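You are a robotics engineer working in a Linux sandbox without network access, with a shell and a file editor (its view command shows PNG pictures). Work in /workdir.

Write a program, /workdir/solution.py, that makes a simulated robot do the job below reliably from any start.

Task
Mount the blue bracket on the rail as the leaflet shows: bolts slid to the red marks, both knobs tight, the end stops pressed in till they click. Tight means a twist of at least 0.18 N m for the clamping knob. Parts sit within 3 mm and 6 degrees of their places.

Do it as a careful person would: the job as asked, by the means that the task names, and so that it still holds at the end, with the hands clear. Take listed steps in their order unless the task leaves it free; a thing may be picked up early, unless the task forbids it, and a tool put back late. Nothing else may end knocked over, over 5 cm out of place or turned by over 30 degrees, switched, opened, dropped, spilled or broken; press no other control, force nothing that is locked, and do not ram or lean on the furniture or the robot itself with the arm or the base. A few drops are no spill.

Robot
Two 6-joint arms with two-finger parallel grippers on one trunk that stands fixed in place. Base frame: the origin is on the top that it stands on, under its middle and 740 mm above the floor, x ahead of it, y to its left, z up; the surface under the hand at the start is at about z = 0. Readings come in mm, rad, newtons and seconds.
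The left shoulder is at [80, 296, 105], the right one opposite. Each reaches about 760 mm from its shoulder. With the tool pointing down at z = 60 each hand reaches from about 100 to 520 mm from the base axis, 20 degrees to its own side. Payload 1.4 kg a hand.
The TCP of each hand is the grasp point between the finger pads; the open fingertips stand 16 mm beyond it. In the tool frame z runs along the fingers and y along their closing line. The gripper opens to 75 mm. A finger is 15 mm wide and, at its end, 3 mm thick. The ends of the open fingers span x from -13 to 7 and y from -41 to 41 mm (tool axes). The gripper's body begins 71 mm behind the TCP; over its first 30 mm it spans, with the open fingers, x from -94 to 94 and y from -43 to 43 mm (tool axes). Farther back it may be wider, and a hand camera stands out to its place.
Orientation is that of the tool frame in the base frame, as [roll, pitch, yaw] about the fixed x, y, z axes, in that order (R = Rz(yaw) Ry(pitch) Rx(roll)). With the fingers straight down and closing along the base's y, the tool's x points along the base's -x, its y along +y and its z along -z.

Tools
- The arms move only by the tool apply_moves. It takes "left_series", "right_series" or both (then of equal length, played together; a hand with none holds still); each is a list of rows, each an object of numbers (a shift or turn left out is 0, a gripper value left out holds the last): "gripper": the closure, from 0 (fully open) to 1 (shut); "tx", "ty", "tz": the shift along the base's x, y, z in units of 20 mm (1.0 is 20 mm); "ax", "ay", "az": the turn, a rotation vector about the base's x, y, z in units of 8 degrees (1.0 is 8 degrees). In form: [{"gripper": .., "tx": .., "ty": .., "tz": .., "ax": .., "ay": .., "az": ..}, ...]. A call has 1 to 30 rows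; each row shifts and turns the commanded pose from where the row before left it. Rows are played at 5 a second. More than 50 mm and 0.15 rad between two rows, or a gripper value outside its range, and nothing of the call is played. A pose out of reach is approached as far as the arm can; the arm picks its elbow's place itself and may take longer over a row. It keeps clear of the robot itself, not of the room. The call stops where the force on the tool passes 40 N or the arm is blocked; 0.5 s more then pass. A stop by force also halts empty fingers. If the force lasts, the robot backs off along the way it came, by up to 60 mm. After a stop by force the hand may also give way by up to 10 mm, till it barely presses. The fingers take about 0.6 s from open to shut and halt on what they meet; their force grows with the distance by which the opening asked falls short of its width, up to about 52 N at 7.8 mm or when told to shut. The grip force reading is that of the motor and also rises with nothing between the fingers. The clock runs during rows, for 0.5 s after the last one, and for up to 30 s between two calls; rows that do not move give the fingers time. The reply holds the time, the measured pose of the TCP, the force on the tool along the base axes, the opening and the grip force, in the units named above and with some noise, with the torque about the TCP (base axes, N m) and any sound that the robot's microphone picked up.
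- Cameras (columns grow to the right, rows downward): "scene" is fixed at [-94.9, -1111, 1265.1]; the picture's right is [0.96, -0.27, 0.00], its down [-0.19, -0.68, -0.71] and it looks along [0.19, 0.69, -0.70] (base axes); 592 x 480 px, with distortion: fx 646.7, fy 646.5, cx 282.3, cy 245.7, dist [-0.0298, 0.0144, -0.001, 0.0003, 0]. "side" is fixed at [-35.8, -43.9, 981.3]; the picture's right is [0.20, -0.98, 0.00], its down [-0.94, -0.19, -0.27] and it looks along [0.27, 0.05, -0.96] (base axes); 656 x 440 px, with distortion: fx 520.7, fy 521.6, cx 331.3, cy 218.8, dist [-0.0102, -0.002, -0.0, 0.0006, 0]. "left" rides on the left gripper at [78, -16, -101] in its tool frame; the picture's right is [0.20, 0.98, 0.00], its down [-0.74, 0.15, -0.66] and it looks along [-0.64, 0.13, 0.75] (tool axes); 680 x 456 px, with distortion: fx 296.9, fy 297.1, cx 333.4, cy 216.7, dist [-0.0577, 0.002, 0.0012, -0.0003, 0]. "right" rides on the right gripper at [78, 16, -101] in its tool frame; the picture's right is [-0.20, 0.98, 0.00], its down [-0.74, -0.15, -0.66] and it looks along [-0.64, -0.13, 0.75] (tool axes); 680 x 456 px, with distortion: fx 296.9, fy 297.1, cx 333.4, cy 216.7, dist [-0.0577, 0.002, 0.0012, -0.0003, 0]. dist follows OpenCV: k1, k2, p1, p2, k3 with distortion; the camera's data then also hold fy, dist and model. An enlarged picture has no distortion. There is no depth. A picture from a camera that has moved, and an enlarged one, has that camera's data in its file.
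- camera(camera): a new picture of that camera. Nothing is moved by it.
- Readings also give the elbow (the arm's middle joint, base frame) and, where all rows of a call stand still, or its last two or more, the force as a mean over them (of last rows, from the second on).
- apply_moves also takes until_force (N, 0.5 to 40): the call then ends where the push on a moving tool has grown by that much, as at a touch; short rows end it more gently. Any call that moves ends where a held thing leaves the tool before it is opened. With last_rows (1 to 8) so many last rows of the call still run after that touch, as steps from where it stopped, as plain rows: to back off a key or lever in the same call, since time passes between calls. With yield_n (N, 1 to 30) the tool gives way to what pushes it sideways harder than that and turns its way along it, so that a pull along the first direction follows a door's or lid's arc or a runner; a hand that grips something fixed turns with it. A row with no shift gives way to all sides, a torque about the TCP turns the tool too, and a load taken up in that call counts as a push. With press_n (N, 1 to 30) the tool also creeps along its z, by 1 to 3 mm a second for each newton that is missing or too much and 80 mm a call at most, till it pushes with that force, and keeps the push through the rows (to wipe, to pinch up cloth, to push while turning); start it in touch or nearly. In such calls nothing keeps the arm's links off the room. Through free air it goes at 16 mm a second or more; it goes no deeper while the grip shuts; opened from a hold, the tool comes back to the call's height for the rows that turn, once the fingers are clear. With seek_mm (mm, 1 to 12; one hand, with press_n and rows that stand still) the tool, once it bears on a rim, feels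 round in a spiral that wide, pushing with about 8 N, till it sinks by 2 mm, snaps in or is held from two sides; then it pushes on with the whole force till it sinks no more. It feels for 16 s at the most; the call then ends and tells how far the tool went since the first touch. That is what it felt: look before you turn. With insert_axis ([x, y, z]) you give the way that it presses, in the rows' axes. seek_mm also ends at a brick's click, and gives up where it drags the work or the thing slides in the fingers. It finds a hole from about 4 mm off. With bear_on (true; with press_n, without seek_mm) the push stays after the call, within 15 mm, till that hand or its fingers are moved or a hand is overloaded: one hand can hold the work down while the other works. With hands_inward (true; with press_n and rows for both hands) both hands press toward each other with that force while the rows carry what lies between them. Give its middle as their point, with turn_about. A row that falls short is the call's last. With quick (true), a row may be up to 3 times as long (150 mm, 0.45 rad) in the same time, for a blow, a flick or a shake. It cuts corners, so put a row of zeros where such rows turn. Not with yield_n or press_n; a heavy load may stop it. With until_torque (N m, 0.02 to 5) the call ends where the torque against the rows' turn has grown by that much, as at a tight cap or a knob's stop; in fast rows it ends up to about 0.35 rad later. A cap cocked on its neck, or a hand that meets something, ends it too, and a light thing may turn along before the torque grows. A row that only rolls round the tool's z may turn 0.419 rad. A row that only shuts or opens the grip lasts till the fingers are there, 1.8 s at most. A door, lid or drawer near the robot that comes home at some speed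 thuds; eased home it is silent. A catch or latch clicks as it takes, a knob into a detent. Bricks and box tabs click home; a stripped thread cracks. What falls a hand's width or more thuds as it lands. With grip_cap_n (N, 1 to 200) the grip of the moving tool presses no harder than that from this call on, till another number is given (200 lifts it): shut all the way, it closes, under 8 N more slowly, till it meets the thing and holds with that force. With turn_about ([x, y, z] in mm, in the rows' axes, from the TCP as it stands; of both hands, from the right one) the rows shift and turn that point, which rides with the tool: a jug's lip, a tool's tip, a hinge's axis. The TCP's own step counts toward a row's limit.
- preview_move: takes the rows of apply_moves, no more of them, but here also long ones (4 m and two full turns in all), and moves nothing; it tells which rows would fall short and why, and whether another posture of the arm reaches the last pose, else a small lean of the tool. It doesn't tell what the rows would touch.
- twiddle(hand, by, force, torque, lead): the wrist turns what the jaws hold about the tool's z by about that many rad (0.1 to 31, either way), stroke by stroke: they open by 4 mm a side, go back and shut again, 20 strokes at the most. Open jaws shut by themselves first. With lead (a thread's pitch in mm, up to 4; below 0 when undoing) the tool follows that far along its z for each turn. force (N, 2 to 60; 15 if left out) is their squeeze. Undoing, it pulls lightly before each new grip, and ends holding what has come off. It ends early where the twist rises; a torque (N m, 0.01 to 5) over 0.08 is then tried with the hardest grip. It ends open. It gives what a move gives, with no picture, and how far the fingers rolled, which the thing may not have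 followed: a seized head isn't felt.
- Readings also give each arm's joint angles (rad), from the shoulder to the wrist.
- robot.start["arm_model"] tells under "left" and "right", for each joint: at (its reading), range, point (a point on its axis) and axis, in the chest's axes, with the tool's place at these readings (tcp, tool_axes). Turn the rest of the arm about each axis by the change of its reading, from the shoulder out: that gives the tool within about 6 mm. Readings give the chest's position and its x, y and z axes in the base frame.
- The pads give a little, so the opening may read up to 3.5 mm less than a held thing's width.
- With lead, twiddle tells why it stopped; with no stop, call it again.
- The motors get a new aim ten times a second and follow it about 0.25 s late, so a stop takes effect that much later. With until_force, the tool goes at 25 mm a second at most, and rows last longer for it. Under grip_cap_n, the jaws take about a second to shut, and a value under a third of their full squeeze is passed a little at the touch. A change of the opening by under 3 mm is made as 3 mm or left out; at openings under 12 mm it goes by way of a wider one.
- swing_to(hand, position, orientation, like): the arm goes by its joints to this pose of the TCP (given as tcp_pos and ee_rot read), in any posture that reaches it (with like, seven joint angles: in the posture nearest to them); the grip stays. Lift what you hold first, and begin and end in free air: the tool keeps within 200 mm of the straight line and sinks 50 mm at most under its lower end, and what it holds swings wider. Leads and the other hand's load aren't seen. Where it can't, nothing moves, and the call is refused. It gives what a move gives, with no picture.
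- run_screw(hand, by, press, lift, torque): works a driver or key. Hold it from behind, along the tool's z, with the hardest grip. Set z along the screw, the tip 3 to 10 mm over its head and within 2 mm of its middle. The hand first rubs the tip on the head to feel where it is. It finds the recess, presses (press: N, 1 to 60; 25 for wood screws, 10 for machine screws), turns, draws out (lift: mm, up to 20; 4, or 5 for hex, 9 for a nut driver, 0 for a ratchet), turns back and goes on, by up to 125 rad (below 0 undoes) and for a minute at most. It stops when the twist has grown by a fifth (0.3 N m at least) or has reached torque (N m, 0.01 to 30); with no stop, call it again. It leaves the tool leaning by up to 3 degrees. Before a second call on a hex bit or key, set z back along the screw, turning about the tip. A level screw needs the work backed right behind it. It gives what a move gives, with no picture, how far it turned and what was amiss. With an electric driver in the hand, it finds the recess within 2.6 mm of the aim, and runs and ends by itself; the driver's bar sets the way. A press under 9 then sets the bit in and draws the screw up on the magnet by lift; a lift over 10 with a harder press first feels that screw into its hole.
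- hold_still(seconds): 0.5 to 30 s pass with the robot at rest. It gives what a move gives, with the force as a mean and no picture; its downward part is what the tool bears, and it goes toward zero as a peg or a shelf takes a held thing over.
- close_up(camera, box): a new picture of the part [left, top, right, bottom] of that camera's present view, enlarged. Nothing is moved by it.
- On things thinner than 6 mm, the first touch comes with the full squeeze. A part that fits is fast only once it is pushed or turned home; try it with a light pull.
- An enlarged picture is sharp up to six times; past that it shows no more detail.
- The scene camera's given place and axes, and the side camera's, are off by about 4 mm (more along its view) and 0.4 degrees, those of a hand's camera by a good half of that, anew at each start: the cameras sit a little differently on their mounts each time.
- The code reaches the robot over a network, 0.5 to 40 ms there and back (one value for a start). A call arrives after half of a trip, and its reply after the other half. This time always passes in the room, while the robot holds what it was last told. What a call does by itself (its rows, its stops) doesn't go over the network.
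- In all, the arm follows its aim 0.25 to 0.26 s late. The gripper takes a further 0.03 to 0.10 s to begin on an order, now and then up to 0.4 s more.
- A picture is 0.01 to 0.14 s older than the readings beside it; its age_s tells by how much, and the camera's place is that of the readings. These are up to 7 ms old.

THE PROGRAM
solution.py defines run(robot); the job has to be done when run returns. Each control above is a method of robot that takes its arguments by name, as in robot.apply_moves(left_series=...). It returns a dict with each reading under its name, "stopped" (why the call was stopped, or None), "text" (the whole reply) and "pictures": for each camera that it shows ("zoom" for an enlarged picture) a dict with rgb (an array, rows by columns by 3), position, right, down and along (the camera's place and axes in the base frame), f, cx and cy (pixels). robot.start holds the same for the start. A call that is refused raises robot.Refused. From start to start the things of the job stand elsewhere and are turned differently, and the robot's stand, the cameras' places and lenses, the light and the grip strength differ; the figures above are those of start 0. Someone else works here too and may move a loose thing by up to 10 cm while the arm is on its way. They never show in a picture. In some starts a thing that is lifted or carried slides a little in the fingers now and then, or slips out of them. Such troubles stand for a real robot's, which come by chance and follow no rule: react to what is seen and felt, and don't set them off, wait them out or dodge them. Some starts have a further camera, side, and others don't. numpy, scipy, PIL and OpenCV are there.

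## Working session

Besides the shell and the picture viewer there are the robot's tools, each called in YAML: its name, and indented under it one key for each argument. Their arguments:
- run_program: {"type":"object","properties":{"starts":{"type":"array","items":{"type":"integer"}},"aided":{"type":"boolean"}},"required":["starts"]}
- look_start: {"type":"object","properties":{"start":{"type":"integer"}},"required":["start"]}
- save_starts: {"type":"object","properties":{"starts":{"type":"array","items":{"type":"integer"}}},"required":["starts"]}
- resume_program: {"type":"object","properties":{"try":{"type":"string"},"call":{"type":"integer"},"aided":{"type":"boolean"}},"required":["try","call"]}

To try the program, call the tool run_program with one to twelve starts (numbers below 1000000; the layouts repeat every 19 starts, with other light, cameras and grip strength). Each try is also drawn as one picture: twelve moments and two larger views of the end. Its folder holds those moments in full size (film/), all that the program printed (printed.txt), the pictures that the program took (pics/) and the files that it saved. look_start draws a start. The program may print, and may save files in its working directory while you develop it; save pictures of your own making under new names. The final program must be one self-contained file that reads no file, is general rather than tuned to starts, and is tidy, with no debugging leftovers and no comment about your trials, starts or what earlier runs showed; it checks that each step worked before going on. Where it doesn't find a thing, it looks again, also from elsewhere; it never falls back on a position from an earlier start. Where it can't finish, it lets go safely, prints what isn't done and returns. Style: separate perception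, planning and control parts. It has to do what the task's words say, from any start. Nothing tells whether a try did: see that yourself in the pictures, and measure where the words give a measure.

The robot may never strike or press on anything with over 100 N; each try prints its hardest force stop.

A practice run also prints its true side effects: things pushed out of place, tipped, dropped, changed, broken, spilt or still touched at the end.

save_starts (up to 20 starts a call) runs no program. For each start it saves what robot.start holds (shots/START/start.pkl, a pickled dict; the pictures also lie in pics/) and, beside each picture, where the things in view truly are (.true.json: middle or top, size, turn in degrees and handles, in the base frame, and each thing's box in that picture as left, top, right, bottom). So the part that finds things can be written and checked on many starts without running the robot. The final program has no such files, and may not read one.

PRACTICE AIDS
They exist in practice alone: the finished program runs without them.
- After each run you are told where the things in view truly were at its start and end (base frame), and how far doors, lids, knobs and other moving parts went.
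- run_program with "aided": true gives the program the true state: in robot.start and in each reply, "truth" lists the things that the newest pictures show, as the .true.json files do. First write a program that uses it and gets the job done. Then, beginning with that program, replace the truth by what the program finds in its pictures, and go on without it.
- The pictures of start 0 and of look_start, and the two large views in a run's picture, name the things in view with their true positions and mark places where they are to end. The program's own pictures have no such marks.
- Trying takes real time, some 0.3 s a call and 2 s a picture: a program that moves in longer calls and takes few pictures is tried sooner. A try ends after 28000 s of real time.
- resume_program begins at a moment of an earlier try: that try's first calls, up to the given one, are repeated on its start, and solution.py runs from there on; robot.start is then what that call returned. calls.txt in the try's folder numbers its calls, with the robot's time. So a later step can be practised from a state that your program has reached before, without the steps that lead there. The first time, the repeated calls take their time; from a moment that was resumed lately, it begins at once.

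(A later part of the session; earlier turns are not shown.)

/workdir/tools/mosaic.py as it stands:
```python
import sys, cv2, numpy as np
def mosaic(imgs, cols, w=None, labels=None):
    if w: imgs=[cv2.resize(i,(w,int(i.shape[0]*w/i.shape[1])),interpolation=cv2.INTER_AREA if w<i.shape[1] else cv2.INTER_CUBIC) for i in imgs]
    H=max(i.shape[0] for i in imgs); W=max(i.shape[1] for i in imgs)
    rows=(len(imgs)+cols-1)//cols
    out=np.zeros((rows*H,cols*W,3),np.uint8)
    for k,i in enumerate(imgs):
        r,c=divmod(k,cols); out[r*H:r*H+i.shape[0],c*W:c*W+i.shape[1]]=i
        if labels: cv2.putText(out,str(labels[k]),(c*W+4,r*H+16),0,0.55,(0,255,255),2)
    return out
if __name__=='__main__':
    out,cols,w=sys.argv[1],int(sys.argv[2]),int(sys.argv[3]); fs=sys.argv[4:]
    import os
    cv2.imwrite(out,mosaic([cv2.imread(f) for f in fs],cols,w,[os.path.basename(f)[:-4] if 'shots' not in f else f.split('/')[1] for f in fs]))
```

View /workdir/view/m.png

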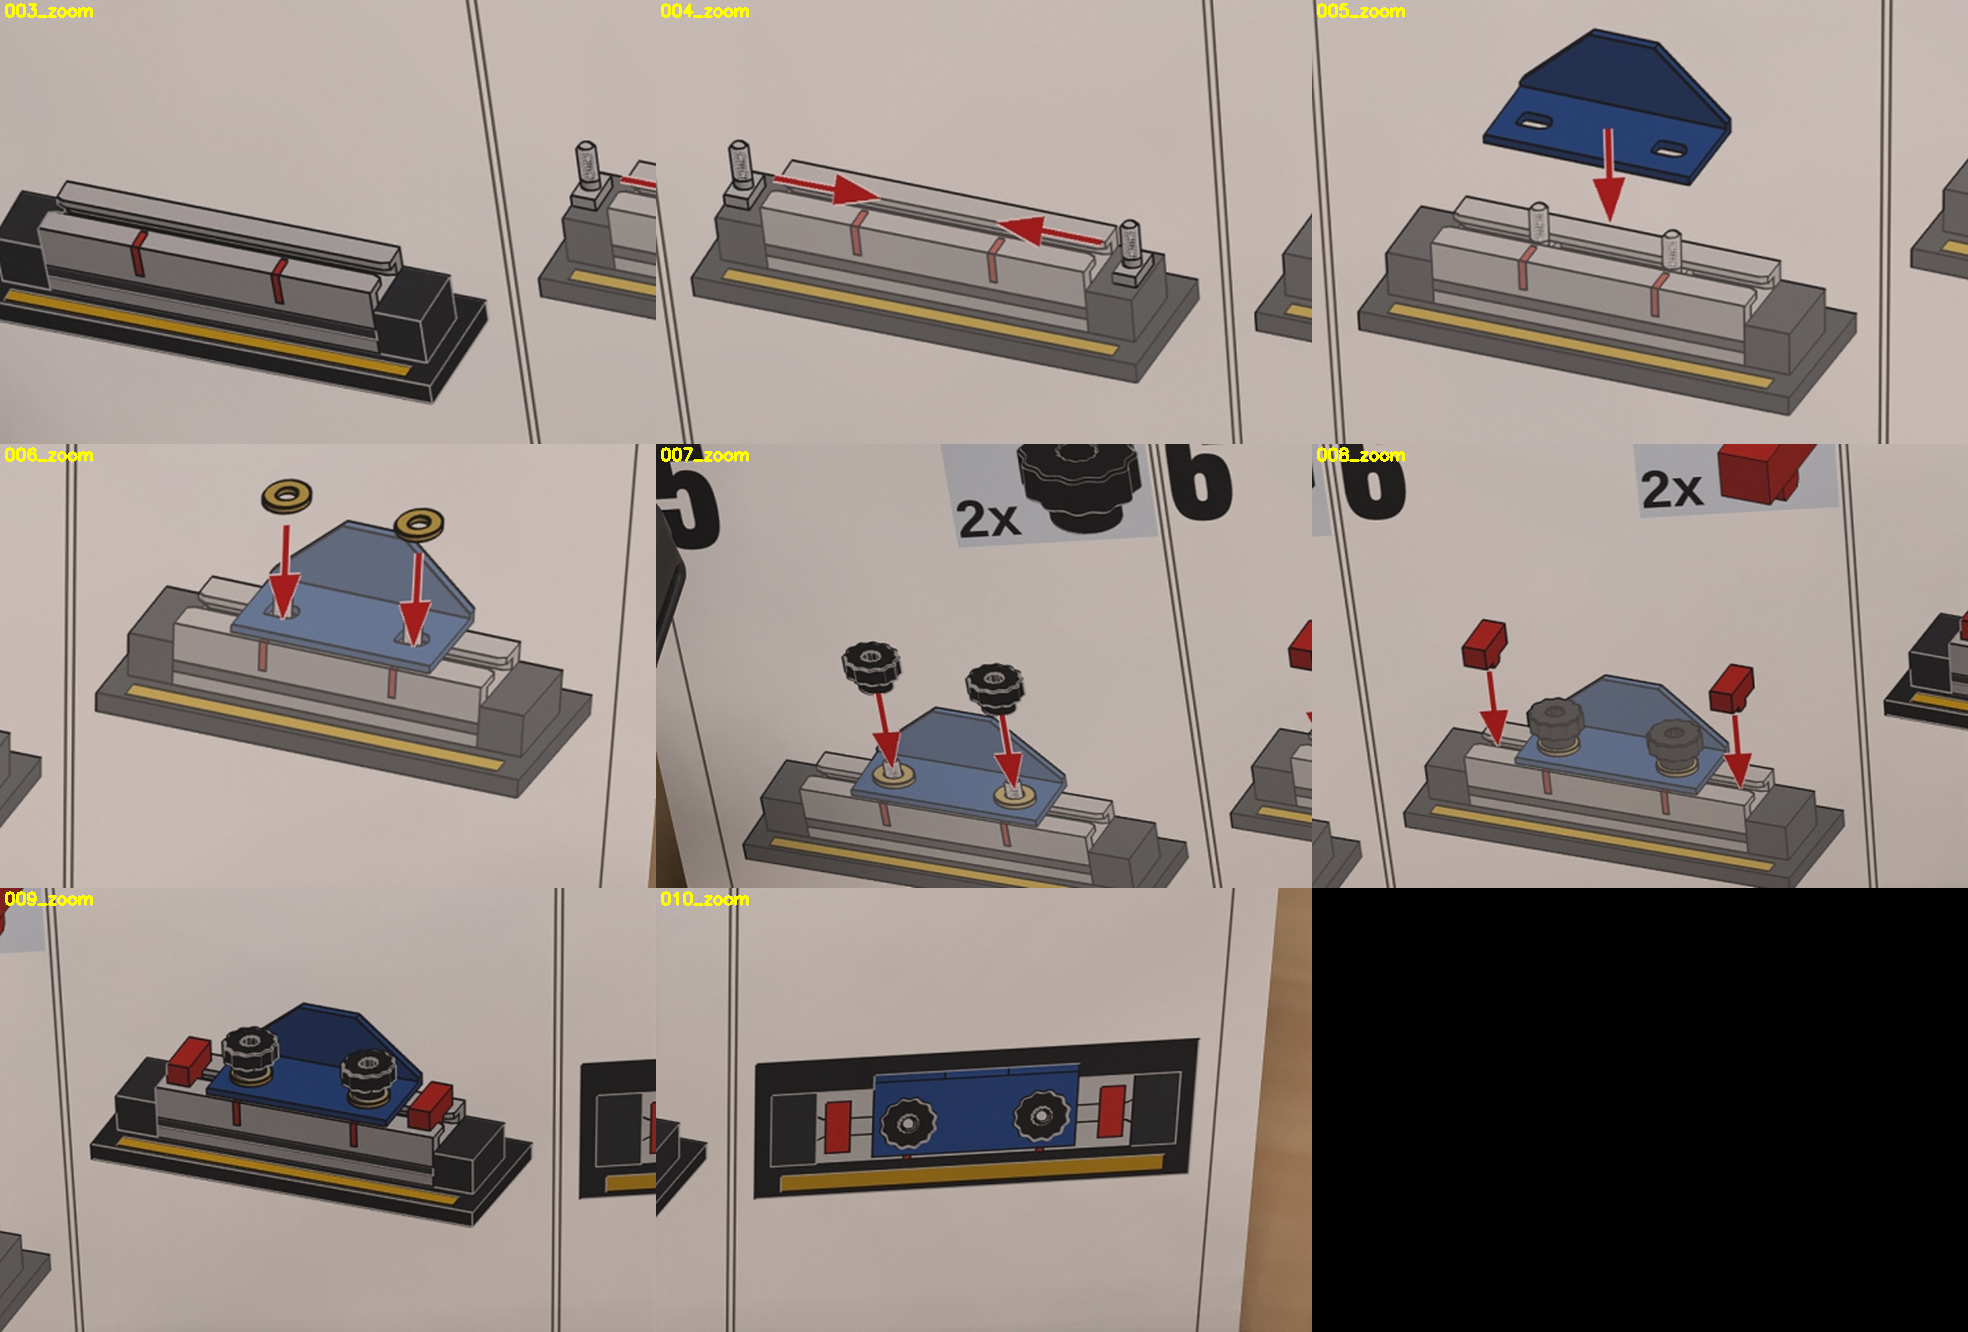

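View /workdir/runs/003_start0/film.png

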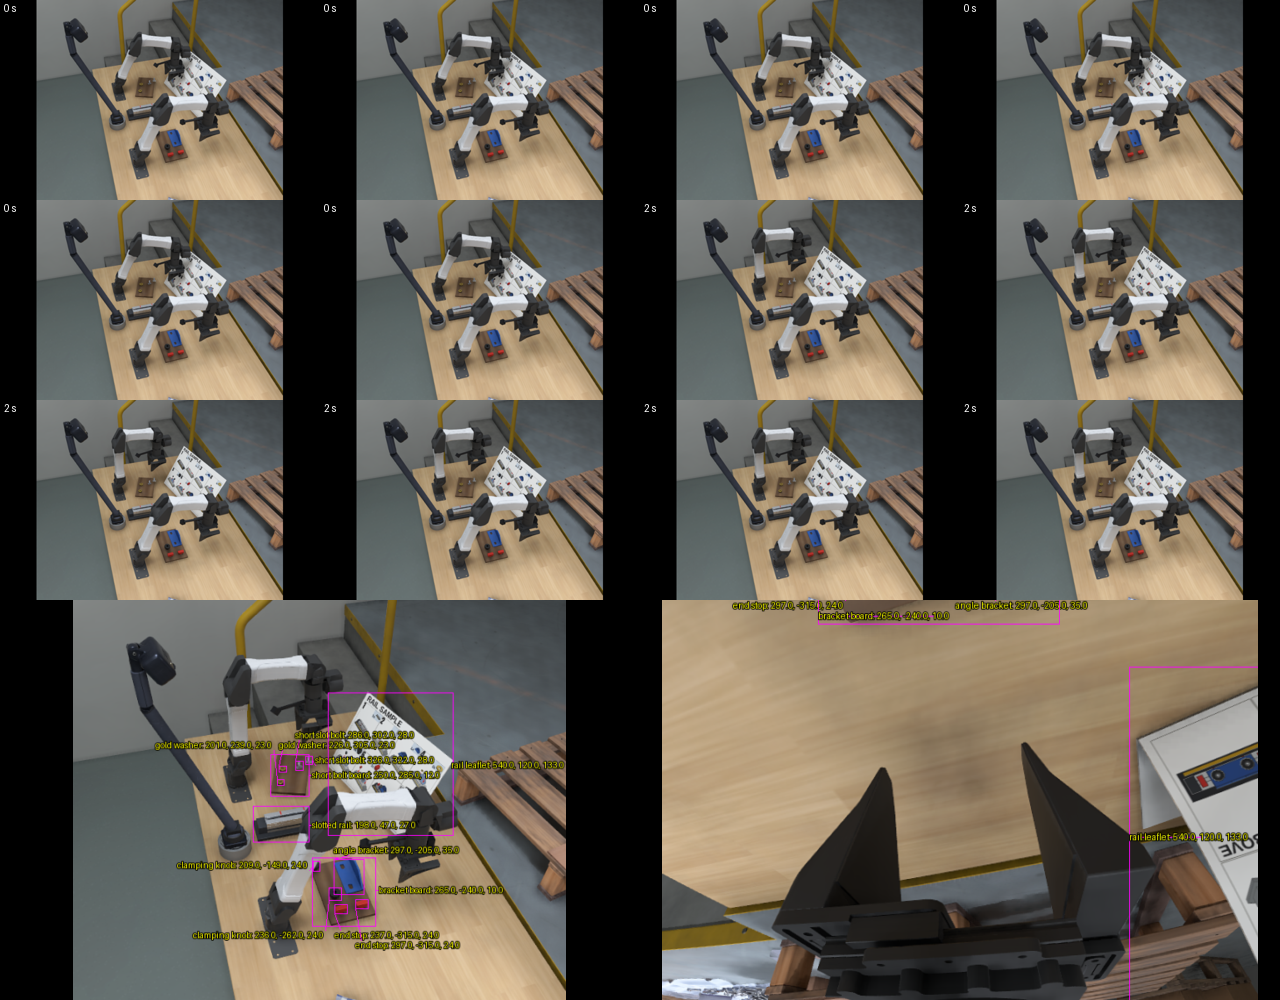

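```bash
cd /workdir
cat > solution.py <<'EOF'
import numpy as np, pickle, os, sys, time
def run(robot):
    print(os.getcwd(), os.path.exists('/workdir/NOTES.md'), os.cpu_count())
    print([a for a in dir(robot) if not a.startswith('_')])
    log=[]
    def mv(rows,**k):
        t=time.time()
        r=robot.apply_moves(left_series=rows,**k)
        log.append((rows,k,{a:b for a,b in r.items() if a!='pictures'}))
        tot=np.array([[x.get(c,0) for c in ('tx','ty','tz')] for x in rows]).sum(0)*20
        print(np.round(tot,2), r['clock'], r['left_tcp_pos'], r['left_ee_rot'], r['left_joint angles'], r['left_wrist_force'], r['stopped'], round(time.time()-t,2))
        return r
    mv([dict(tx=-1.5,ty=0,tz=0)]*4)
    mv([dict(tx=0,ty=-1.5,tz=0)]*5)
    mv([dict(tx=0)]*3)
    mv([dict(tx=0)]*3)
    for ax in ('tx','ty','tz'):
        for s in (1,-1):
            for i in range(10):
                mv([{ax:s*0.05}])
    r=mv([dict(tx=0)]*3)
    print(r['text'])
    print(r.keys())
    pickle.dump(log,open('log.pkl','wb'))
EOF
```

```text
(no output)
```

run_program:
  starts: [0]

```text
start 0: the program ran to its end; ended at 50 s after 65 calls; force stops 0; side effects: none; picture: runs/005_start0/film.png
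truly, at the start (base frame, mm): slotted rail middle [198.0, 47.0, 27.0], turned 179.0 degrees; angle bracket middle [297.0, -205.0, 35.0], turned -90.0 degrees; short slot bolt middle [326.0, 322.0, 28.0], turned 74.0 degrees; gold washer middle [226.0, 305.0, 23.0], turned -111.0 degrees; short slot bolt middle [286.0, 302.0, 28.0], turned -78.0 degrees; gold washer middle [201.0, 239.0, 23.0], turned -111.0 degrees; clamping knob middle [209.0, -149.0, 24.0], turned -54.0 degrees; end stop middle [237.0, -315.0, 24.0], turned -90.0 degrees; clamping knob middle [236.0, -262.0, 24.0], turned 109.0 degrees; end stop middle [297.0, -315.0, 24.0], turned -90.0 degrees; rail leaflet middle [540.0, 120.0, 133.0], turned -74.0 degrees; bracket board middle [265.0, -240.0, 10.0], turned -90.0 degrees; short bolt board middle [250.0, 285.0, 12.0], turned -111.0 degrees
truly, at the end (base frame, mm): slotted rail middle [198.0, 47.0, 27.0], turned 179.0 degrees; angle bracket middle [297.0, -205.0, 35.0], turned -90.0 degrees; short slot bolt middle [326.0, 322.0, 28.0], turned 74.0 degrees; gold washer middle [226.0, 305.0, 23.0], turned -111.0 degrees; short slot bolt middle [286.0, 302.0, 28.0], turned -78.0 degrees; gold washer middle [201.0, 239.0, 23.0], turned -111.0 degrees; clamping knob middle [209.0, -149.0, 24.0], turned -54.0 degrees; end stop middle [237.0, -315.0, 24.0], turned -90.0 degrees; clamping knob middle [236.0, -262.0, 24.0], turned 109.0 degrees; end stop middle [297.0, -315.0, 24.0], turned -90.0 degrees; bracket board middle [265.0, -240.0, 10.0], turned -90.0 degrees; short bolt board middle [250.0, 285.0, 12.0], turned -111.0 degrees; rail leaflet middle [540.0, 120.0, 133.0], turned -74.0 degrees
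 71.1, 137.4] [-3.122, -0.007, 3.129] [0.731, 0.255, 0.0, 1.489, 1.391, 1.552, 0.721] [-0.6, 1.2, -0.2] None 0.49
[ 0.  0. -1.] 44.6 [266.9, 71.0, 137.4] [-3.122, -0.007, 3.129] [0.731, 0.255, 0.0, 1.489, 1.389, 1.552, 0.721] [0.5, -0.1, 0.1] None 0.54
[ 0.  0. -1.] 45.4 [266.9, 70.9, 137.3] [-3.122, -0.005, 3.129] [0.731, 0.255, 0.0, 1.489, 1.389, 1.552, 0.721] [0.9, 0.6, 0.1] None 0.55
[ 0.  0. -1.] 46.1 [267.5, 70.4, 137.1] [-3.121, -0.003, 3.129] [0.733, 0.255, 0.0, 1.491, 1.386, 1.552, 0.721] [2.6, -1.3, 2.3] None 0.55
[ 0.  0. -1.] 46.8 [267.1, 70.7, 135.0] [-3.122, -0.005, 3.129] [0.733, 0.255, 0.0, 1.497, 1.381, 1.552, 0.721] [2.3, -1.1, 1.4] None 0.97
[ 0.  0. -1.] 47.5 [267.6, 70.3, 134.6] [-3.121, -0.003, 3.129] [0.733, 0.255, 0.0, 1.499, 1.377, 1.552, 0.721] [2.0, -0.3, 2.0] None 0.53
[ 0.  0. -1.] 48.3 [267.7, 70.0, 134.7] [-3.118, -0.003, 3.129] [0.733, 0.255, 0.0, 1.501, 1.374, 1.552, 0.721] [1.7, -0.7, 1.3] None 0.51
[ 0.  0. -1.] 49.0 [267.1, 70.4, 131.9] [-3.122, -0.005, 3.129] [0.733, 0.255, 0.0, 1.511, 1.367, 1.552, 0.721] [1.5, -1.2, 2.4] None 0.56
[0 0 0] 50.1 [267.3, 70.2, 131.8] [-3.121, -0.005, 3.129] [0.733, 0.255, 0.0, 1.511, 1.365, 1.552, 0.721] [2.5, -0.3, 2.4] None 0.85
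clock: 50.1
left_tcp_pos: [267.3, 70.2, 131.8]
left_ee_rot: [-3.121, -0.005, 3.129]
left_wrist_force: [2.5, -0.3, 2.4]
left_mean force: [1.79, -0.79, 1.79]
left_ft_torque: [-0.02, 0.06, -0.03]
left_width: 75.0
left_grip_force: 0.1
left_joint angles: [0.733, 0.255, 0.0, 1.511, 1.365, 1.552, 0.721]
left_elbow: [123.9, 242.1, 361.0]
right_tcp_pos: [395.6, -293.8, 127.7]
right_ee_rot: [3.129, -0.014, 3.135]
right_wrist_force: [-0.6, -0.2, -0.1]
right_mean force: [0.01, -0.15, -0.06]
right_ft_torque: [-0.01, -0.01, 0.0]
right_width: 75.0
right_grip_force: 0.1
right_joint angles: [0.01, 0.436, 0.0, 1.283, 1.436, 1.559, 0.016]
right_elbow: [191.9, -299.1, 343.9]
left joints allow a turn about the tool's z of: [2.967, -1.222]
chest position: [0.0, 0.1, 105.2]
chest axes: [[1.0, 0.0, 0.0], [0.0, 1.0, 0.0], [0.0, 0.0, 1.0]]
dict_keys(['stopped', 'text', 'clock', 'left_tcp_pos', 'left_ee_rot', 'left_wrist_force', 'left_mean force', 'left_ft_torque', 'left_width', 'left_grip_force', 'left_joint angles', 'left_elbow', 'right_tcp_pos', 'right_ee_rot', 'right_wrist_force', 'right_mean force', 'right_ft_torque', 'right_width', 'right_grip_force', 'right_joint angles', 'right_elbow', "left joints allow a turn about the tool's z of", 'chest position', 'chest axes', 'pictures'])
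```

```bash
cd /workdir; d=$(ls -d runs/* | tail -1); ls $d; cat $d/printed.txt
```

```text
calls.txt
film
film.png
log.pkl
pics
printed.txt
solution.py
/workdir/runs/005_start0 True 2
['Refused', 'start']
[-120.    0.    0.] 1.4 [269.2, 222.5, 131.9] [-3.131, -0.016, 3.124] [0.291, -0.016, 0.0, 1.817, 1.353, 1.557, 0.272] [2.0, -0.8, 1.5] None 0.97
[   0. -150.    0.] 3.0 [267.5, 72.3, 130.0] [-3.112, 0.003, 3.118] [0.728, 0.239, 0.0, 1.536, 1.344, 1.552, 0.705] [-2.4, 3.7, -3.1] None 1.17
[0 0 0] 4.1 [267.2, 71.9, 130.3] [-3.115, 0.0, 3.128] [0.73, 0.243, 0.0, 1.531, 1.351, 1.552, 0.716] [-2.9, 3.6, -2.3] None 0.81
[0 0 0] 5.2 [267.2, 71.8, 130.4] [-3.115, 0.0, 3.128] [0.73, 0.243, 0.0, 1.531, 1.351, 1.552, 0.716] [-4.1, 3.5, -1.9] None 0.82
[1. 0. 0.] 6.0 [267.3, 71.6, 130.6] [-3.115, 0.0, 3.128] [0.73, 0.244, 0.0, 1.529, 1.351, 1.552, 0.716] [-4.1, 3.2, -2.4] None 0.92
[1. 0. 0.] 6.7 [267.9, 71.3, 130.1] [-3.115, 0.0, 3.129] [0.73, 0.246, 0.0, 1.527, 1.351, 1.552, 0.716] [-3.4, 3.8, -2.8] None 0.54
[1. 0. 0.] 7.4 [268.4, 70.8, 130.0] [-3.115, 0.0, 3.129] [0.73, 0.25, 0.0, 1.524, 1.351, 1.552, 0.716] [-3.8, 3.0, -1.7] None 0.58
[1. 0. 0.] 8.2 [268.7, 70.7, 130.3] [-3.115, 0.0, 3.129] [0.728, 0.251, 0.0, 1.522, 1.351, 1.552, 0.716] [-4.1, 3.4, -2.9] None 0.56
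[1. 0. 0.] 8.9 [270.0, 70.3, 130.0] [-3.115, 0.0, 3.129] [0.728, 0.255, 0.0, 1.517, 1.353, 1.552, 0.716] [-3.8, 3.0, -2.3] None 0.58
[1. 0. 0.] 9.6 [270.4, 70.6, 130.0] [-3.115, 0.0, 3.131] [0.726, 0.255, 0.0, 1.517, 1.353, 1.552, 0.716] [-4.8, 3.1, -2.2] None 0.56
[1. 0. 0.] 10.3 [271.3, 70.3, 130.3] [-3.115, 0.0, 3.133] [0.724, 0.258, 0.0, 1.513, 1.353, 1.552, 0.716] [-3.9, 2.8, -2.7] None 0.56
[1. 0. 0.] 11.1 [271.8, 70.1, 130.3] [-3.115, 0.0, 3.133] [0.724, 0.262, 0.0, 1.508, 1.354, 1.552, 0.716] [-3.5, 3.3, -2.3] None 0.85
[1. 0. 0.] 11.8 [272.2, 70.0, 130.3] [-3.115, 0.0, 3.133] [0.723, 0.264, 0.0, 1.506, 1.354, 1.552, 0.716] [-3.0, 3.0, -2.0] None 0.56
[1. 0. 0.] 12.5 [272.6, 69.6, 130.3] [-3.115, 0.0, 3.133] [0.723, 0.265, 0.0, 1.504, 1.356, 1.552, 0.716] [-4.4, 2.5, -3.4] None 0.54
[-1.  0.  0.] 13.3 [272.6, 69.7, 130.3] [-3.115, 0.0, 3.133] [0.723, 0.265, 0.0, 1.504, 1.356, 1.552, 0.716] [-3.8, 2.4, -2.0] None 0.53
[-1.  0.  0.] 14.0 [272.5, 69.4, 130.4] [-3.115, 0.0, 3.133] [0.724, 0.265, 0.0, 1.503, 1.356, 1.552, 0.716] [-3.1, 1.9, -1.4] None 0.57
[-1.  0.  0.] 14.7 [272.3, 69.1, 130.5] [-3.115, 0.0, 3.131] [0.726, 0.264, 0.0, 1.503, 1.356, 1.552, 0.716] [-2.0, 1.8, -1.8] None 0.52
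[-1.  0.  0.] 15.5 [272.3, 69.1, 130.5] [-3.115, 0.002, 3.131] [0.726, 0.264, 0.0, 1.503, 1.356, 1.552, 0.716] [-2.2, 1.7, -1.3] None 0.51
[-1.  0.  0.] 16.2 [272.0, 68.5, 130.6] [-3.115, 0.001, 3.13] [0.728, 0.264, 0.0, 1.503, 1.356, 1.552, 0.716] [-0.3, -0.3, -0.1] None 0.82
[-1.  0.  0.] 16.9 [272.0, 68.5, 130.6] [-3.115, 0.001, 3.13] [0.728, 0.264, 0.0, 1.503, 1.356, 1.552, 0.716] [0.2, 0.1, 0.0] None 0.51
[-1.  0.  0.] 17.6 [271.7, 68.2, 130.6] [-3.115, 0.001, 3.13] [0.73, 0.264, 0.0, 1.503, 1.356, 1.552, 0.716] [0.5, 1.1, 0.6] None 0.53
[-1.  0.  0.] 18.4 [271.7, 68.2, 130.7] [-3.115, 0.001, 3.13] [0.73, 0.264, 0.0, 1.503, 1.356, 1.552, 0.716] [2.7, -0.9, 0.9] None 0.59
[-1.  0.  0.] 19.1 [271.5, 68.0, 130.7] [-3.115, 0.001, 3.13] [0.73, 0.264, 0.0, 1.504, 1.356, 1.552, 0.717] [2.4, -0.5, 2.0] None 0.59
[-1.  0.  0.] 19.8 [270.0, 68.9, 129.2] [-3.119, -0.003, 3.131] [0.73, 0.264, 0.0, 1.51, 1.354, 1.552, 0.719] [2.7, -1.5, 2.0] None 0.6
[0. 1. 0.] 20.6 [270.0, 69.0, 129.1] [-3.119, -0.003, 3.131] [0.73, 0.264, 0.0, 1.511, 1.356, 1.552, 0.719] [2.6, -2.1, 1.7] None 0.57
[0. 1. 0.] 21.3 [269.9, 69.1, 129.1] [-3.119, -0.003, 3.131] [0.73, 0.264, 0.0, 1.511, 1.356, 1.552, 0.719] [2.7, -2.1, 1.3] None 0.82
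[0. 1. 0.] 22.0 [269.0, 70.2, 127.6] [-3.122, -0.009, 3.131] [0.73, 0.264, 0.0, 1.517, 1.356, 1.552, 0.719] [2.1, -1.3, 1.9] None 0.56
[0. 1. 0.] 22.8 [269.2, 70.6, 127.6] [-3.124, -0.009, 3.133] [0.728, 0.264, 0.0, 1.518, 1.356, 1.552, 0.717] [2.4, -2.8, 0.7] None 0.58
[0. 1. 0.] 23.5 [269.2, 71.3, 127.3] [-3.126, -0.01, 3.133] [0.726, 0.262, 0.0, 1.52, 1.356, 1.552, 0.717] [3.6, -3.6, 1.9] None 0.54
[0. 1. 0.] 24.2 [269.4, 71.6, 127.2] [-3.126, -0.01, 3.135] [0.724, 0.262, 0.0, 1.52, 1.356, 1.552, 0.717] [2.6, -4.1, 1.4] None 0.57
[0. 1. 0.] 24.9 [268.5, 72.3, 125.9] [-3.129, -0.014, 3.135] [0.724, 0.262, 0.0, 1.527, 1.356, 1.552, 0.717] [3.2, -2.5, 1.4] None 0.58
[0. 1. 0.] 25.7 [268.0, 73.4, 125.8] [-3.129, -0.015, 3.135] [0.724, 0.26, 0.0, 1.531, 1.356, 1.552, 0.717] [4.4, -4.2, 1.1] None 0.56
[0. 1. 0.] 26.4 [266.5, 74.8, 125.5] [-3.132, -0.017, 3.134] [0.724, 0.253, 0.0, 1.539, 1.354, 1.552, 0.717] [3.5, -2.5, 2.0] None 0.87
[0. 1. 0.] 27.1 [266.7, 75.1, 125.5] [-3.131, -0.017, 3.136] [0.723, 0.253, 0.0, 1.539, 1.354, 1.552, 0.717] [3.2, -4.1, 2.3] None 0.52
[ 0. -1.  0.] 27.9 [266.6, 75.2, 125.5] [-3.131, -0.017, 3.136] [0.723, 0.253, 0.0, 1.539, 1.356, 1.552, 0.717] [2.7, -3.6, 1.2] None 0.53
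[ 0. -1.  0.] 28.6 [266.6, 75.2, 125.6] [-3.131, -0.017, 3.136] [0.723, 0.253, 0.0, 1.539, 1.356, 1.552, 0.717] [1.7, -2.2, 1.6] None 0.56
[ 0. -1.  0.] 29.3 [266.5, 75.1, 125.5] [-3.131, -0.017, 3.136] [0.723, 0.253, 0.0, 1.539, 1.354, 1.552, 0.717] [1.3, -2.4, 0.8] None 0.54
[ 0. -1.  0.] 30.0 [266.2, 74.8, 125.5] [-3.133, -0.017, 3.134] [0.724, 0.253, 0.0, 1.539, 1.356, 1.552, 0.717] [-0.1, -0.5, -0.1] None 0.53
[ 0. -1.  0.] 30.8 [265.9, 74.6, 125.7] [-3.133, -0.017, 3.134] [0.726, 0.253, 0.0, 1.539, 1.356, 1.552, 0.717] [0.2, 0.8, -1.3] None 0.57
[ 0. -1.  0.] 31.5 [265.8, 74.3, 125.7] [-3.131, -0.017, 3.133] [0.726, 0.253, 0.0, 1.539, 1.356, 1.552, 0.717] [0.5, -0.5, -0.1] None 0.87
[ 0. -1.  0.] 32.2 [265.6, 74.1, 125.7] [-3.131, -0.017, 3.133] [0.728, 0.253, 0.0, 1.539, 1.356, 1.552, 0.719] [0.1, 0.1, -1.1] None 0.48
[ 0. -1.  0.] 33.0 [265.6, 74.0, 125.7] [-3.131, -0.017, 3.133] [0.728, 0.255, 0.0, 1.539, 1.356, 1.552, 0.719] [-0.3, 1.5, -0.4] None 0.5
[ 0. -1.  0.] 33.7 [265.5, 73.8, 125.7] [-3.132, -0.017, 3.131] [0.728, 0.255, 0.0, 1.538, 1.356, 1.552, 0.719] [-1.6, 1.8, -1.8] None 0.53
[ 0. -1.  0.] 34.4 [265.5, 73.7, 125.7] [-3.132, -0.017, 3.131] [0.73, 0.255, 0.0, 1.538, 1.356, 1.552, 0.719] [-0.9, 2.9, -2.0] None 0.48
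[0. 0. 1.] 35.1 [265.2, 73.5, 126.1] [-3.132, -0.017, 3.131] [0.73, 0.255, 0.0, 1.538, 1.356, 1.552, 0.719] [-0.8, 1.4, -2.0] None 0.54
[0. 0. 1.] 35.9 [266.2, 72.4, 127.5] [-3.128, -0.012, 3.131] [0.73, 0.255, 0.0, 1.531, 1.358, 1.552, 0.719] [-1.0, 2.6, -2.4] None 0.53
[0. 0. 1.] 36.6 [266.7, 71.7, 128.9] [-3.126, -0.01, 3.131] [0.73, 0.255, 0.0, 1.524, 1.361, 1.552, 0.719] [-2.0, 3.2, -2.1] None 0.99
[0. 0. 1.] 37.3 [267.0, 71.5, 130.5] [-3.124, -0.009, 3.131] [0.73, 0.255, 0.0, 1.518, 1.365, 1.552, 0.719] [-1.6, 3.0, -2.7] None 0.58
[0. 0. 1.] 38.1 [266.5, 71.9, 131.3] [-3.126, -0.011, 3.131] [0.731, 0.255, 0.0, 1.515, 1.368, 1.552, 0.721] [-1.8, 3.3, -2.1] None 0.55
[0. 0. 1.] 38.8 [266.9, 71.1, 132.7] [-3.124, -0.009, 3.131] [0.731, 0.255, 0.0, 1.508, 1.372, 1.552, 0.721] [-1.4, 3.0, -2.2] None 0.52
[0. 0. 1.] 39.5 [266.4, 71.6, 133.2] [-3.126, -0.011, 3.131] [0.731, 0.255, 0.0, 1.508, 1.377, 1.552, 0.721] [-0.6, 2.9, -2.0] None 0.5
[0. 0. 1.] 40.2 [266.7, 71.6, 134.4] [-3.124, -0.009, 3.131] [0.731, 0.255, 0.0, 1.503, 1.381, 1.552, 0.721] [-2.6, 2.6, -2.4] None 0.5
[0. 0. 1.] 41.0 [266.3, 71.8, 134.8] [-3.126, -0.011, 3.131] [0.731, 0.255, 0.0, 1.499, 1.384, 1.552, 0.721] [-2.0, 3.5, -3.2] None 0.49
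[0. 0. 1.] 41.7 [266.9, 71.2, 137.4] [-3.122, -0.007, 3.131] [0.731, 0.255, 0.0, 1.489, 1.391, 1.552, 0.721] [-1.9, 3.4, -2.7] None 0.88
[ 0.  0. -1.] 42.4 [266.6, 71.4, 137.5] [-3.124, -0.009, 3.13] [0.731, 0.255, 0.0, 1.489, 1.393, 1.552, 0.721] [-2.2, 1.1, -1.2] None 0.52
[ 0.  0. -1.] 43.2 [266.8, 71.2, 137.5] [-3.122, -0.007, 3.129] [0.731, 0.255, 0.0, 1.489, 1.391, 1.552, 0.721] [-0.2, 0.2, -0.8] None 0.53
[ 0.  0. -1.] 43.9 [266.9, 71.1, 137.4] [-3.122, -0.007, 3.129] [0.731, 0.255, 0.0, 1.489, 1.391, 1.552, 0.721] [-0.6, 1.2, -0.2] None 0.49
[ 0.  0. -1.] 44.6 [266.9, 71.0, 137.4] [-3.122, -0.007, 3.129] [0.731, 0.255, 0.0, 1.489, 1.389, 1.552, 0.721] [0.5, -0.1, 0.1] None 0.54
[ 0.  0. -1.] 45.4 [266.9, 70.9, 137.3] [-3.122, -0.005, 3.129] [0.731, 0.255, 0.0, 1.489, 1.389, 1.552, 0.721] [0.9, 0.6, 0.1] None 0.55
[ 0.  0. -1.] 46.1 [267.5, 70.4, 137.1] [-3.121, -0.003, 3.129] [0.733, 0.255, 0.0, 1.491, 1.386, 1.552, 0.721] [2.6, -1.3, 2.3] None 0.55
[ 0.  0. -1.] 46.8 [267.1, 70.7, 135.0] [-3.122, -0.005, 3.129] [0.733, 0.255, 0.0, 1.497, 1.381, 1.552, 0.721] [2.3, -1.1, 1.4] None 0.97
[ 0.  0. -1.] 47.5 [267.6, 70.3, 134.6] [-3.121, -0.003, 3.129] [0.733, 0.255, 0.0, 1.499, 1.377, 1.552, 0.721] [2.0, -0.3, 2.0] None 0.53
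[ 0.  0. -1.] 48.3 [267.7, 70.0, 134.7] [-3.118, -0.003, 3.129] [0.733, 0.255, 0.0, 1.501, 1.374, 1.552, 0.721] [1.7, -0.7, 1.3] None 0.51
[ 0.  0. -1.] 49.0 [267.1, 70.4, 131.9] [-3.122, -0.005, 3.129] [0.733, 0.255, 0.0, 1.511, 1.367, 1.552, 0.721] [1.5, -1.2, 2.4] None 0.56
[0 0 0] 50.1 [267.3, 70.2, 131.8] [-3.121, -0.005, 3.129] [0.733, 0.255, 0.0, 1.511, 1.365, 1.552, 0.721] [2.5, -0.3, 2.4] None 0.85
clock: 50.1
left_tcp_pos: [267.3, 70.2, 131.8]
left_ee_rot: [-3.121, -0.005, 3.129]
left_wrist_force: [2.5, -0.3, 2.4]
left_mean force: [1.79, -0.79, 1.79]
left_ft_torque: [-0.02, 0.06, -0.03]
left_width: 75.0
left_grip_force: 0.1
left_joint angles: [0.733, 0.255, 0.0, 1.511, 1.365, 1.552, 0.721]
left_elbow: [123.9, 242.1, 361.0]
right_tcp_pos: [395.6, -293.8, 127.7]
right_ee_rot: [3.129, -0.014, 3.135]
right_wrist_force: [-0.6, -0.2, -0.1]
right_mean force: [0.01, -0.15, -0.06]
right_ft_torque: [-0.01, -0.01, 0.0]
right_width: 75.0
right_grip_force: 0.1
right_joint angles: [0.01, 0.436, 0.0, 1.283, 1.436, 1.559, 0.016]
right_elbow: [191.9, -299.1, 343.9]
left joints allow a turn about the tool's z of: [2.967, -1.222]
chest position: [0.0, 0.1, 105.2]
chest axes: [[1.0, 0.0, 0.0], [0.0, 1.0, 0.0], [0.0, 0.0, 1.0]]
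dict_keys(['stopped', 'text', 'clock', 'left_tcp_pos', 'left_ee_rot', 'left_wrist_force', 'left_mean force', 'left_ft_torque', 'left_width', 'left_grip_force', 'left_joint angles', 'left_elbow', 'right_tcp_pos', 'right_ee_rot', 'right_wrist_force', 'right_mean force', 'right_ft_torque', 'right_width', 'right_grip_force', 'right_joint angles', 'right_elbow', "left joints allow a turn about the tool's z of", 'chest position', 'chest axes', 'pictures'])
```

```bash
cd /workdir; mkdir -p dev; cat > dev/kin0.py <<'EOF'
import numpy as np
from scipy.spatial.transform import Rotation as Rot
J=[0,1,3,4,5,6]
def pose(R=None,p=None):
    T=np.eye(4)
    if R is not None: T[:3,:3]=R
    if p is not None: T[:3,3]=p
    return T
def rv(v): return Rot.from_rotvec(v).as_matrix()
def logR(R): return Rot.from_matrix(R).as_rotvec()
def read_pose(r,h): return pose(Rot.from_euler('xyz',r[h+'_ee_rot']).as_matrix(), r[h+'_tcp_pos'])
class Kin:
    def __init__(s,start,h):
        m=start['arm_model'][h]; c=np.array(start['chest position'])
        s.at=np.array(m['at'])[J]; s.rng=np.array(m['range'])[J]
        s.pt=np.array(m['point'])[J]+c; a=np.array(m['axis'])[J]; s.ax=a/np.linalg.norm(a,axis=1)[:,None]
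        R=np.array(m['tool_axes']).T; u,_,v=np.linalg.svd(R)
        s.T0=pose(u@v,np.array(m['tcp'])+c)
    def fk(s,q):
        T=np.eye(4); Jm=np.zeros((6,6)); P=[];A=[]
        for i in range(6):
            A.append(T[:3,:3]@s.ax[i]); P.append(T[:3,:3]@s.pt[i]+T[:3,3])
            R=rv(s.ax[i]*(q[i]-s.at[i])); T=T@pose(R,s.pt[i]-R@s.pt[i])
        T=T@s.T0
        for i in range(6): Jm[:3,i]=np.cross(A[i],T[:3,3]-P[i]); Jm[3:,i]=A[i]
        return T,Jm
    def ik(s,T,q):
        q=np.array(q,float)
        for _ in range(30):
            F,Jm=s.fk(q); e=np.r_[T[:3,3]-F[:3,3],logR(T[:3,:3]@F[:3,:3].T)]
            d=np.linalg.solve(Jm,e); q+=d*min(1,0.5/max(1e-9,abs(d).max()))
            if abs(d).max()<1e-7: break
        return q
EOF
python3 - <<'EOF'
import sys; sys.path.insert(0,'dev')
from kin0 import *
import pickle
np.set_printoptions(precision=4,suppress=True,linewidth=170)
st=pickle.load(open('shots/0/start.pkl','rb')); log=pickle.load(open('runs/005_start0/log.pkl','rb'))
k=Kin(st,'left')
print(k.fk(k.at)[0]-read_pose(st,'left'))
C=read_pose(st,'left')
for i,(rows,_,r) in enumerate(log):
    for x in rows: C[:3,3]+=20*np.array([x.get(c,0) for c in ('tx','ty','tz')])
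    q=np.array(r['left_joint angles'])[J]; T=read_pose(r,'left'); qi=k.ik(T,q); qc=k.ik(C,q)
    Jm=k.fk(q)[1]; tau=Jm[:3].T@np.array(r['left_wrist_force'])/1000+Jm[3:].T@np.array(r['left_ft_torque'])
    if i%3==0: print(i,(1000*(qi-q)).round(1),(1000*(qc-qi)).round(1),tau.round(2))
EOF
```

```text
[[ 0.      0.0011 -0.0002  0.1   ]
 [ 0.0011 -0.      0.0004  0.1   ]
 [ 0.0002  0.0004 -0.      0.    ]
 [ 0.      0.      0.      0.    ]]
0 [ 0.   0.3  0.6 -0.9 -0.7  1.4] [ 10.4 -19.9  26.  -22.6   1.5  21.5] [ 0.07 -0.25 -0.83 -0.45 -0.01 -0.03]
3 [-0.8  0.2  0.3 -1.5 -1.2 -0.2] [  8.1  11.8 -11.5   8.1   9.9  15. ] [ 0.25  0.33  1.59  1.16 -0.02 -0.19]
6 [-1.1 -0.8  1.4 -1.6 -1.2  0.5] [  2.5  14.7 -16.8  10.6   9.9   8.3] [ 0.25  0.3   1.43  1.04 -0.03 -0.13]
9 [-0.7  0.4  0.6 -2.  -1.2 -1.2] [  0.3  17.4 -20.4  11.5   9.9   4.2] [ 0.43  0.46  1.76  1.26 -0.11 -0.12]
12 [-0.1 -1.9  1.9  0.  -1.2 -1.5] [ -3.1  19.7 -22.3  11.1   9.8  -1.2] [ 0.01  0.43  1.37  0.91  0.07 -0.09]
15 [-0.4 -0.4  1.3 -0.9 -1.2 -0.8] [ -1.9  14.2 -14.9   9.2   9.8  -0.1] [ 0.31  0.26  1.07  0.76 -0.09 -0.08]
18 [-0.8  1.1 -0.4 -0.6 -0.6 -0.3] [ 0.3  4.7 -1.7  6.2  9.2  5.2] [ 0.15  0.02  0.02 -0.01 -0.1  -0.01]
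21 [-1.6  1.  -0.7 -0.2 -0.5  1. ] [ 4.9 -4.1  9.9  3.4  9.2  9.8] [-0.41 -0.21 -0.81 -0.61  0.13  0.01]
24 [ 0.1 -1.1  1.1 -2.2 -0.1  0.6] [  5.  -10.4  11.    3.    8.8   8.9] [-0.15 -0.42 -1.15 -0.75 -0.09  0.08]
27 [-0.2 -0.8  0.6 -1.2 -0.3  2.4] [  0.6 -18.7  14.4   0.1   9.    2.6] [ 0.07 -0.09 -0.97 -0.82 -0.12  0.09]
30 [ 1.5  1.  -0.5 -1.8  0.2  2. ] [ -3.7 -26.2  16.2  -1.2   8.4  -3.8] [-0.22 -0.34 -1.28 -0.95 -0.05  0.12]
33 [-0.5  0.6  1.5 -0.8 -0.3 -0. ] [ -7.5 -24.5  11.8  -1.9   8.8  -8.5] [ 0.1  -0.54 -1.69 -1.13 -0.3   0.21]
36 [-0.1 -0.   2.3 -1.  -0.3  0.4] [ -1.1 -16.2   1.5   0.    8.9  -2.1] [ 0.19 -0.17 -0.77 -0.58 -0.22  0.12]
39 [ 0.4  0.4  1.  -2.1 -0.3  0.8] [ 2.1 -8.8 -7.   1.   9.   4.1] [ 0.    0.04 -0.14 -0.17 -0.    0.01]
42 [ 0.6 -0.3  0.3 -1.1  0.5 -0.9] [  6.5  -2.3 -15.2   2.    8.3  10.5] [ 0.04  0.44  0.93  0.48  0.08 -0.13]
45 [ 0.5 -0.5 -0.5 -1.5  0.7  1. ] [  6.8   0.9 -19.1   9.1   8.   10.8] [-0.27  0.58  1.05  0.46  0.28 -0.16]
48 [-0.4  0.3 -0.7  1.8 -0.1 -0.9] [  6.7   0.7 -15.6   7.8   8.9  10.6] [-0.22  0.5   1.26  0.77  0.26 -0.2 ]
51 [-0.3 -0.4 -0.4 -1.6 -0.3 -0.7] [  6.5   2.1 -16.7  10.3   9.   10.5] [ 0.09  0.58  1.36  0.8   0.07 -0.14]
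54 [ 0.5  0.7 -0.2 -1.  -0.3 -1. ] [ 5.8  1.3 -7.3  1.7  9.  10.7] [ 0.35  0.23  0.76  0.5  -0.08 -0.12]
57 [ 0.8  0.1  0.7  0.  -0.5 -1.7] [ 5.5  1.2  4.8 -7.4  9.2 11.4] [-0.05 -0.01 -0.11 -0.09  0.   -0.04]
60 [-0.3 -0.6  2.7 -2.9  0.8 -0.8] [ 4.6  1.1  7.6 -8.6  7.9 10.5] [-0.26 -0.28 -0.81 -0.49  0.04  0.01]
63 [ 0.3 -0.4  0.7 -1.1  0.8 -0.1] [ 3.9  0.5  8.  -8.4  7.9  9.9] [-0.09 -0.58 -0.91 -0.33 -0.08  0.05]
```

```bash
cd /workdir; cat >> dev/kin0.py <<'EOF'
DOWN=np.diag([-1.,1,-1])
def down(yaw_deg,p,tilt=(0,0,0)): return pose(rv(np.radians(tilt))@rv([0,0,np.radians(yaw_deg)])@DOWN,p)
class Dev:
    def __init__(s,robot):
        s.r=robot; s.last=robot.start; s.cmd={h:read_pose(robot.start,h) for h in('left','right')}; s.log=[]; s.n=0
    def rec(s,kind,r,**k):
        s.n+=1; d={a:b for a,b in r.items() if a!='pictures'}
        d['pics']={c:{a:b for a,b in p.items() if a!='rgb'} for c,p in r['pictures'].items()}
        s.log.append(dict(n=s.n,kind=kind,r=d,cmd={h:c.copy() for h,c in s.cmd.items()},**k))
        if 'left_tcp_pos' in r: s.last=r
        return r
    def go(s,h,T,step=30,still=1,grip=None,**k):
        C=s.cmd[h]; d=T[:3,3]-C[:3,3]; w=logR(T[:3,:3]@C[:3,:3].T)
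        n=int(max(1,np.ceil(np.linalg.norm(d)/step),np.ceil(np.linalg.norm(w)/0.14)))
        row=dict(zip(('tx','ty','tz','ax','ay','az'),map(float,np.r_[d/n/20,np.degrees(w)/n/8])))
        if grip is not None: row['gripper']=grip
        rows=[row]*n+[dict(tx=0)]*still
        s.cmd[h]=T.copy()
        for i in range(0,len(rows),30): r=s.rec('move',s.r.apply_moves(**{h+'_series':rows[i:i+30]},**k))
        if r['stopped'] or 'out of reach' in r['text']: print(s.n,'!!',r['stopped'],[l for l in r['text'].split('\n') if 'reach' in l])
        return r
    def cam(s,c): return s.rec('cam',s.r.camera(camera=c),cam=c)
    def zoom(s,c,box): return s.rec('zoom',s.r.close_up(camera=c,box=[int(b) for b in box]),cam=c,box=box)
    def save(s):
        import pickle; pickle.dump(s.log,open('log.pkl','wb'))
EOF
cat > solution.py <<'EOF'
import sys; sys.path.insert(0,'/workdir/dev')
from kin0 import *
def run(robot):
    d=Dev(robot)
    d.go('left',down(0,[300,290,130]))
    d.go('left',down(0,[286,302,75])); d.cam('left'); d.zoom('left',[250,110,420,224])
    d.go('left',down(0,[226,305,60])); d.cam('left'); d.zoom('left',[250,110,420,224])
    d.go('left',down(0,[226,305,120]))
    d.go('left',down(0,[200,47,120])); d.cam('left')
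    d.go('left',down(-60,[200,47,95])); d.cam('left'); d.zoom('left',[0,0,340,228]); d.zoom('left',[300,0,640,228])
    d.go('left',down(0,[100,47,85])); d.cam('left'); d.zoom('left',[220,60,450,214])
    d.go('left',down(0,[200,47,120]))
    d.go('left',down(0,[260,250,130]))
    d.go('right',down(0,[300,-205,120])); d.cam('right')
    d.go('right',down(0,[236,-262,70])); d.cam('right'); d.zoom('right',[250,110,420,224])
    d.go('right',down(0,[297,-315,65])); d.cam('right'); d.zoom('right',[250,110,420,224])
    d.go('right',down(0,[297,-315,120]))
    d.go('right',down(70,[240,20,100])); d.cam('right'); d.zoom('right',[0,0,340,228]); d.zoom('right',[300,0,640,228])
    d.save()
EOF
```

```text
(no output)
```

run_program:
  starts: [0]

```text
start 0: the program ran to its end; ended at 26 s after 32 calls; force stops 0; side effects: none; picture: runs/006_start0/film.png
truly, at the start (base frame, mm): slotted rail middle [198.0, 47.0, 27.0], turned 179.0 degrees; angle bracket middle [297.0, -205.0, 35.0], turned -90.0 degrees; short slot bolt middle [326.0, 322.0, 28.0], turned 74.0 degrees; gold washer middle [226.0, 305.0, 23.0], turned -111.0 degrees; short slot bolt middle [286.0, 302.0, 28.0], turned -78.0 degrees; gold washer middle [201.0, 239.0, 23.0], turned -111.0 degrees; clamping knob middle [209.0, -149.0, 24.0], turned -54.0 degrees; end stop middle [237.0, -315.0, 24.0], turned -90.0 degrees; clamping knob middle [236.0, -262.0, 24.0], turned 109.0 degrees; end stop middle [297.0, -315.0, 24.0], turned -90.0 degrees; rail leaflet middle [540.0, 120.0, 133.0], turned -74.0 degrees; bracket board middle [265.0, -240.0, 10.0], turned -90.0 degrees; short bolt board middle [250.0, 285.0, 12.0], turned -111.0 degrees
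truly, at the end (base frame, mm): slotted rail middle [198.0, 47.0, 27.0], turned 179.0 degrees; angle bracket middle [297.0, -205.0, 35.0], turned -90.0 degrees; short slot bolt middle [326.0, 322.0, 28.0], turned 74.0 degrees; gold washer middle [226.0, 305.0, 23.0], turned -111.0 degrees; short slot bolt middle [286.0, 302.0, 28.0], turned -78.0 degrees; gold washer middle [201.0, 239.0, 23.0], turned -111.0 degrees; clamping knob middle [209.0, -149.0, 24.0], turned -54.0 degrees; end stop middle [237.0, -315.0, 24.0], turned -90.0 degrees; clamping knob middle [236.0, -262.0, 24.0], turned 109.0 degrees; end stop middle [297.0, -315.0, 24.0], turned -90.0 degrees; short bolt board middle [250.0, 285.0, 12.0], turned -111.0 degrees; bracket board middle [265.0, -240.0, 10.0], turned -90.0 degrees; rail leaflet middle [540.0, 120.0, 133.0], turned -74.0 degrees
```

```bash
cd /workdir; d=$(ls -d runs/* | tail -1); ls $d/pics | grep png | tr '\n' ' '; python3 tools/mosaic.py view/m.png 3 660 $(ls $d/pics/*.png | tail -n +5 | head -12);  python3 tools/mosaic.py view/m2.png 3 660 $(ls $d/pics/*.png | tail -n +17)
```

```text
000_left.png 000_right.png 000_scene.png 000_side.png 003_left.png 004_zoom.png 006_left.png 007_zoom.png 011_left.png 013_left.png 014_zoom.png 015_zoom.png 018_left.png 019_zoom.png 024_right.png 026_right.png 027_zoom.png 029_right.png 030_zoom.png 034_right.png 035_zoom.png 036_zoom.png 
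```

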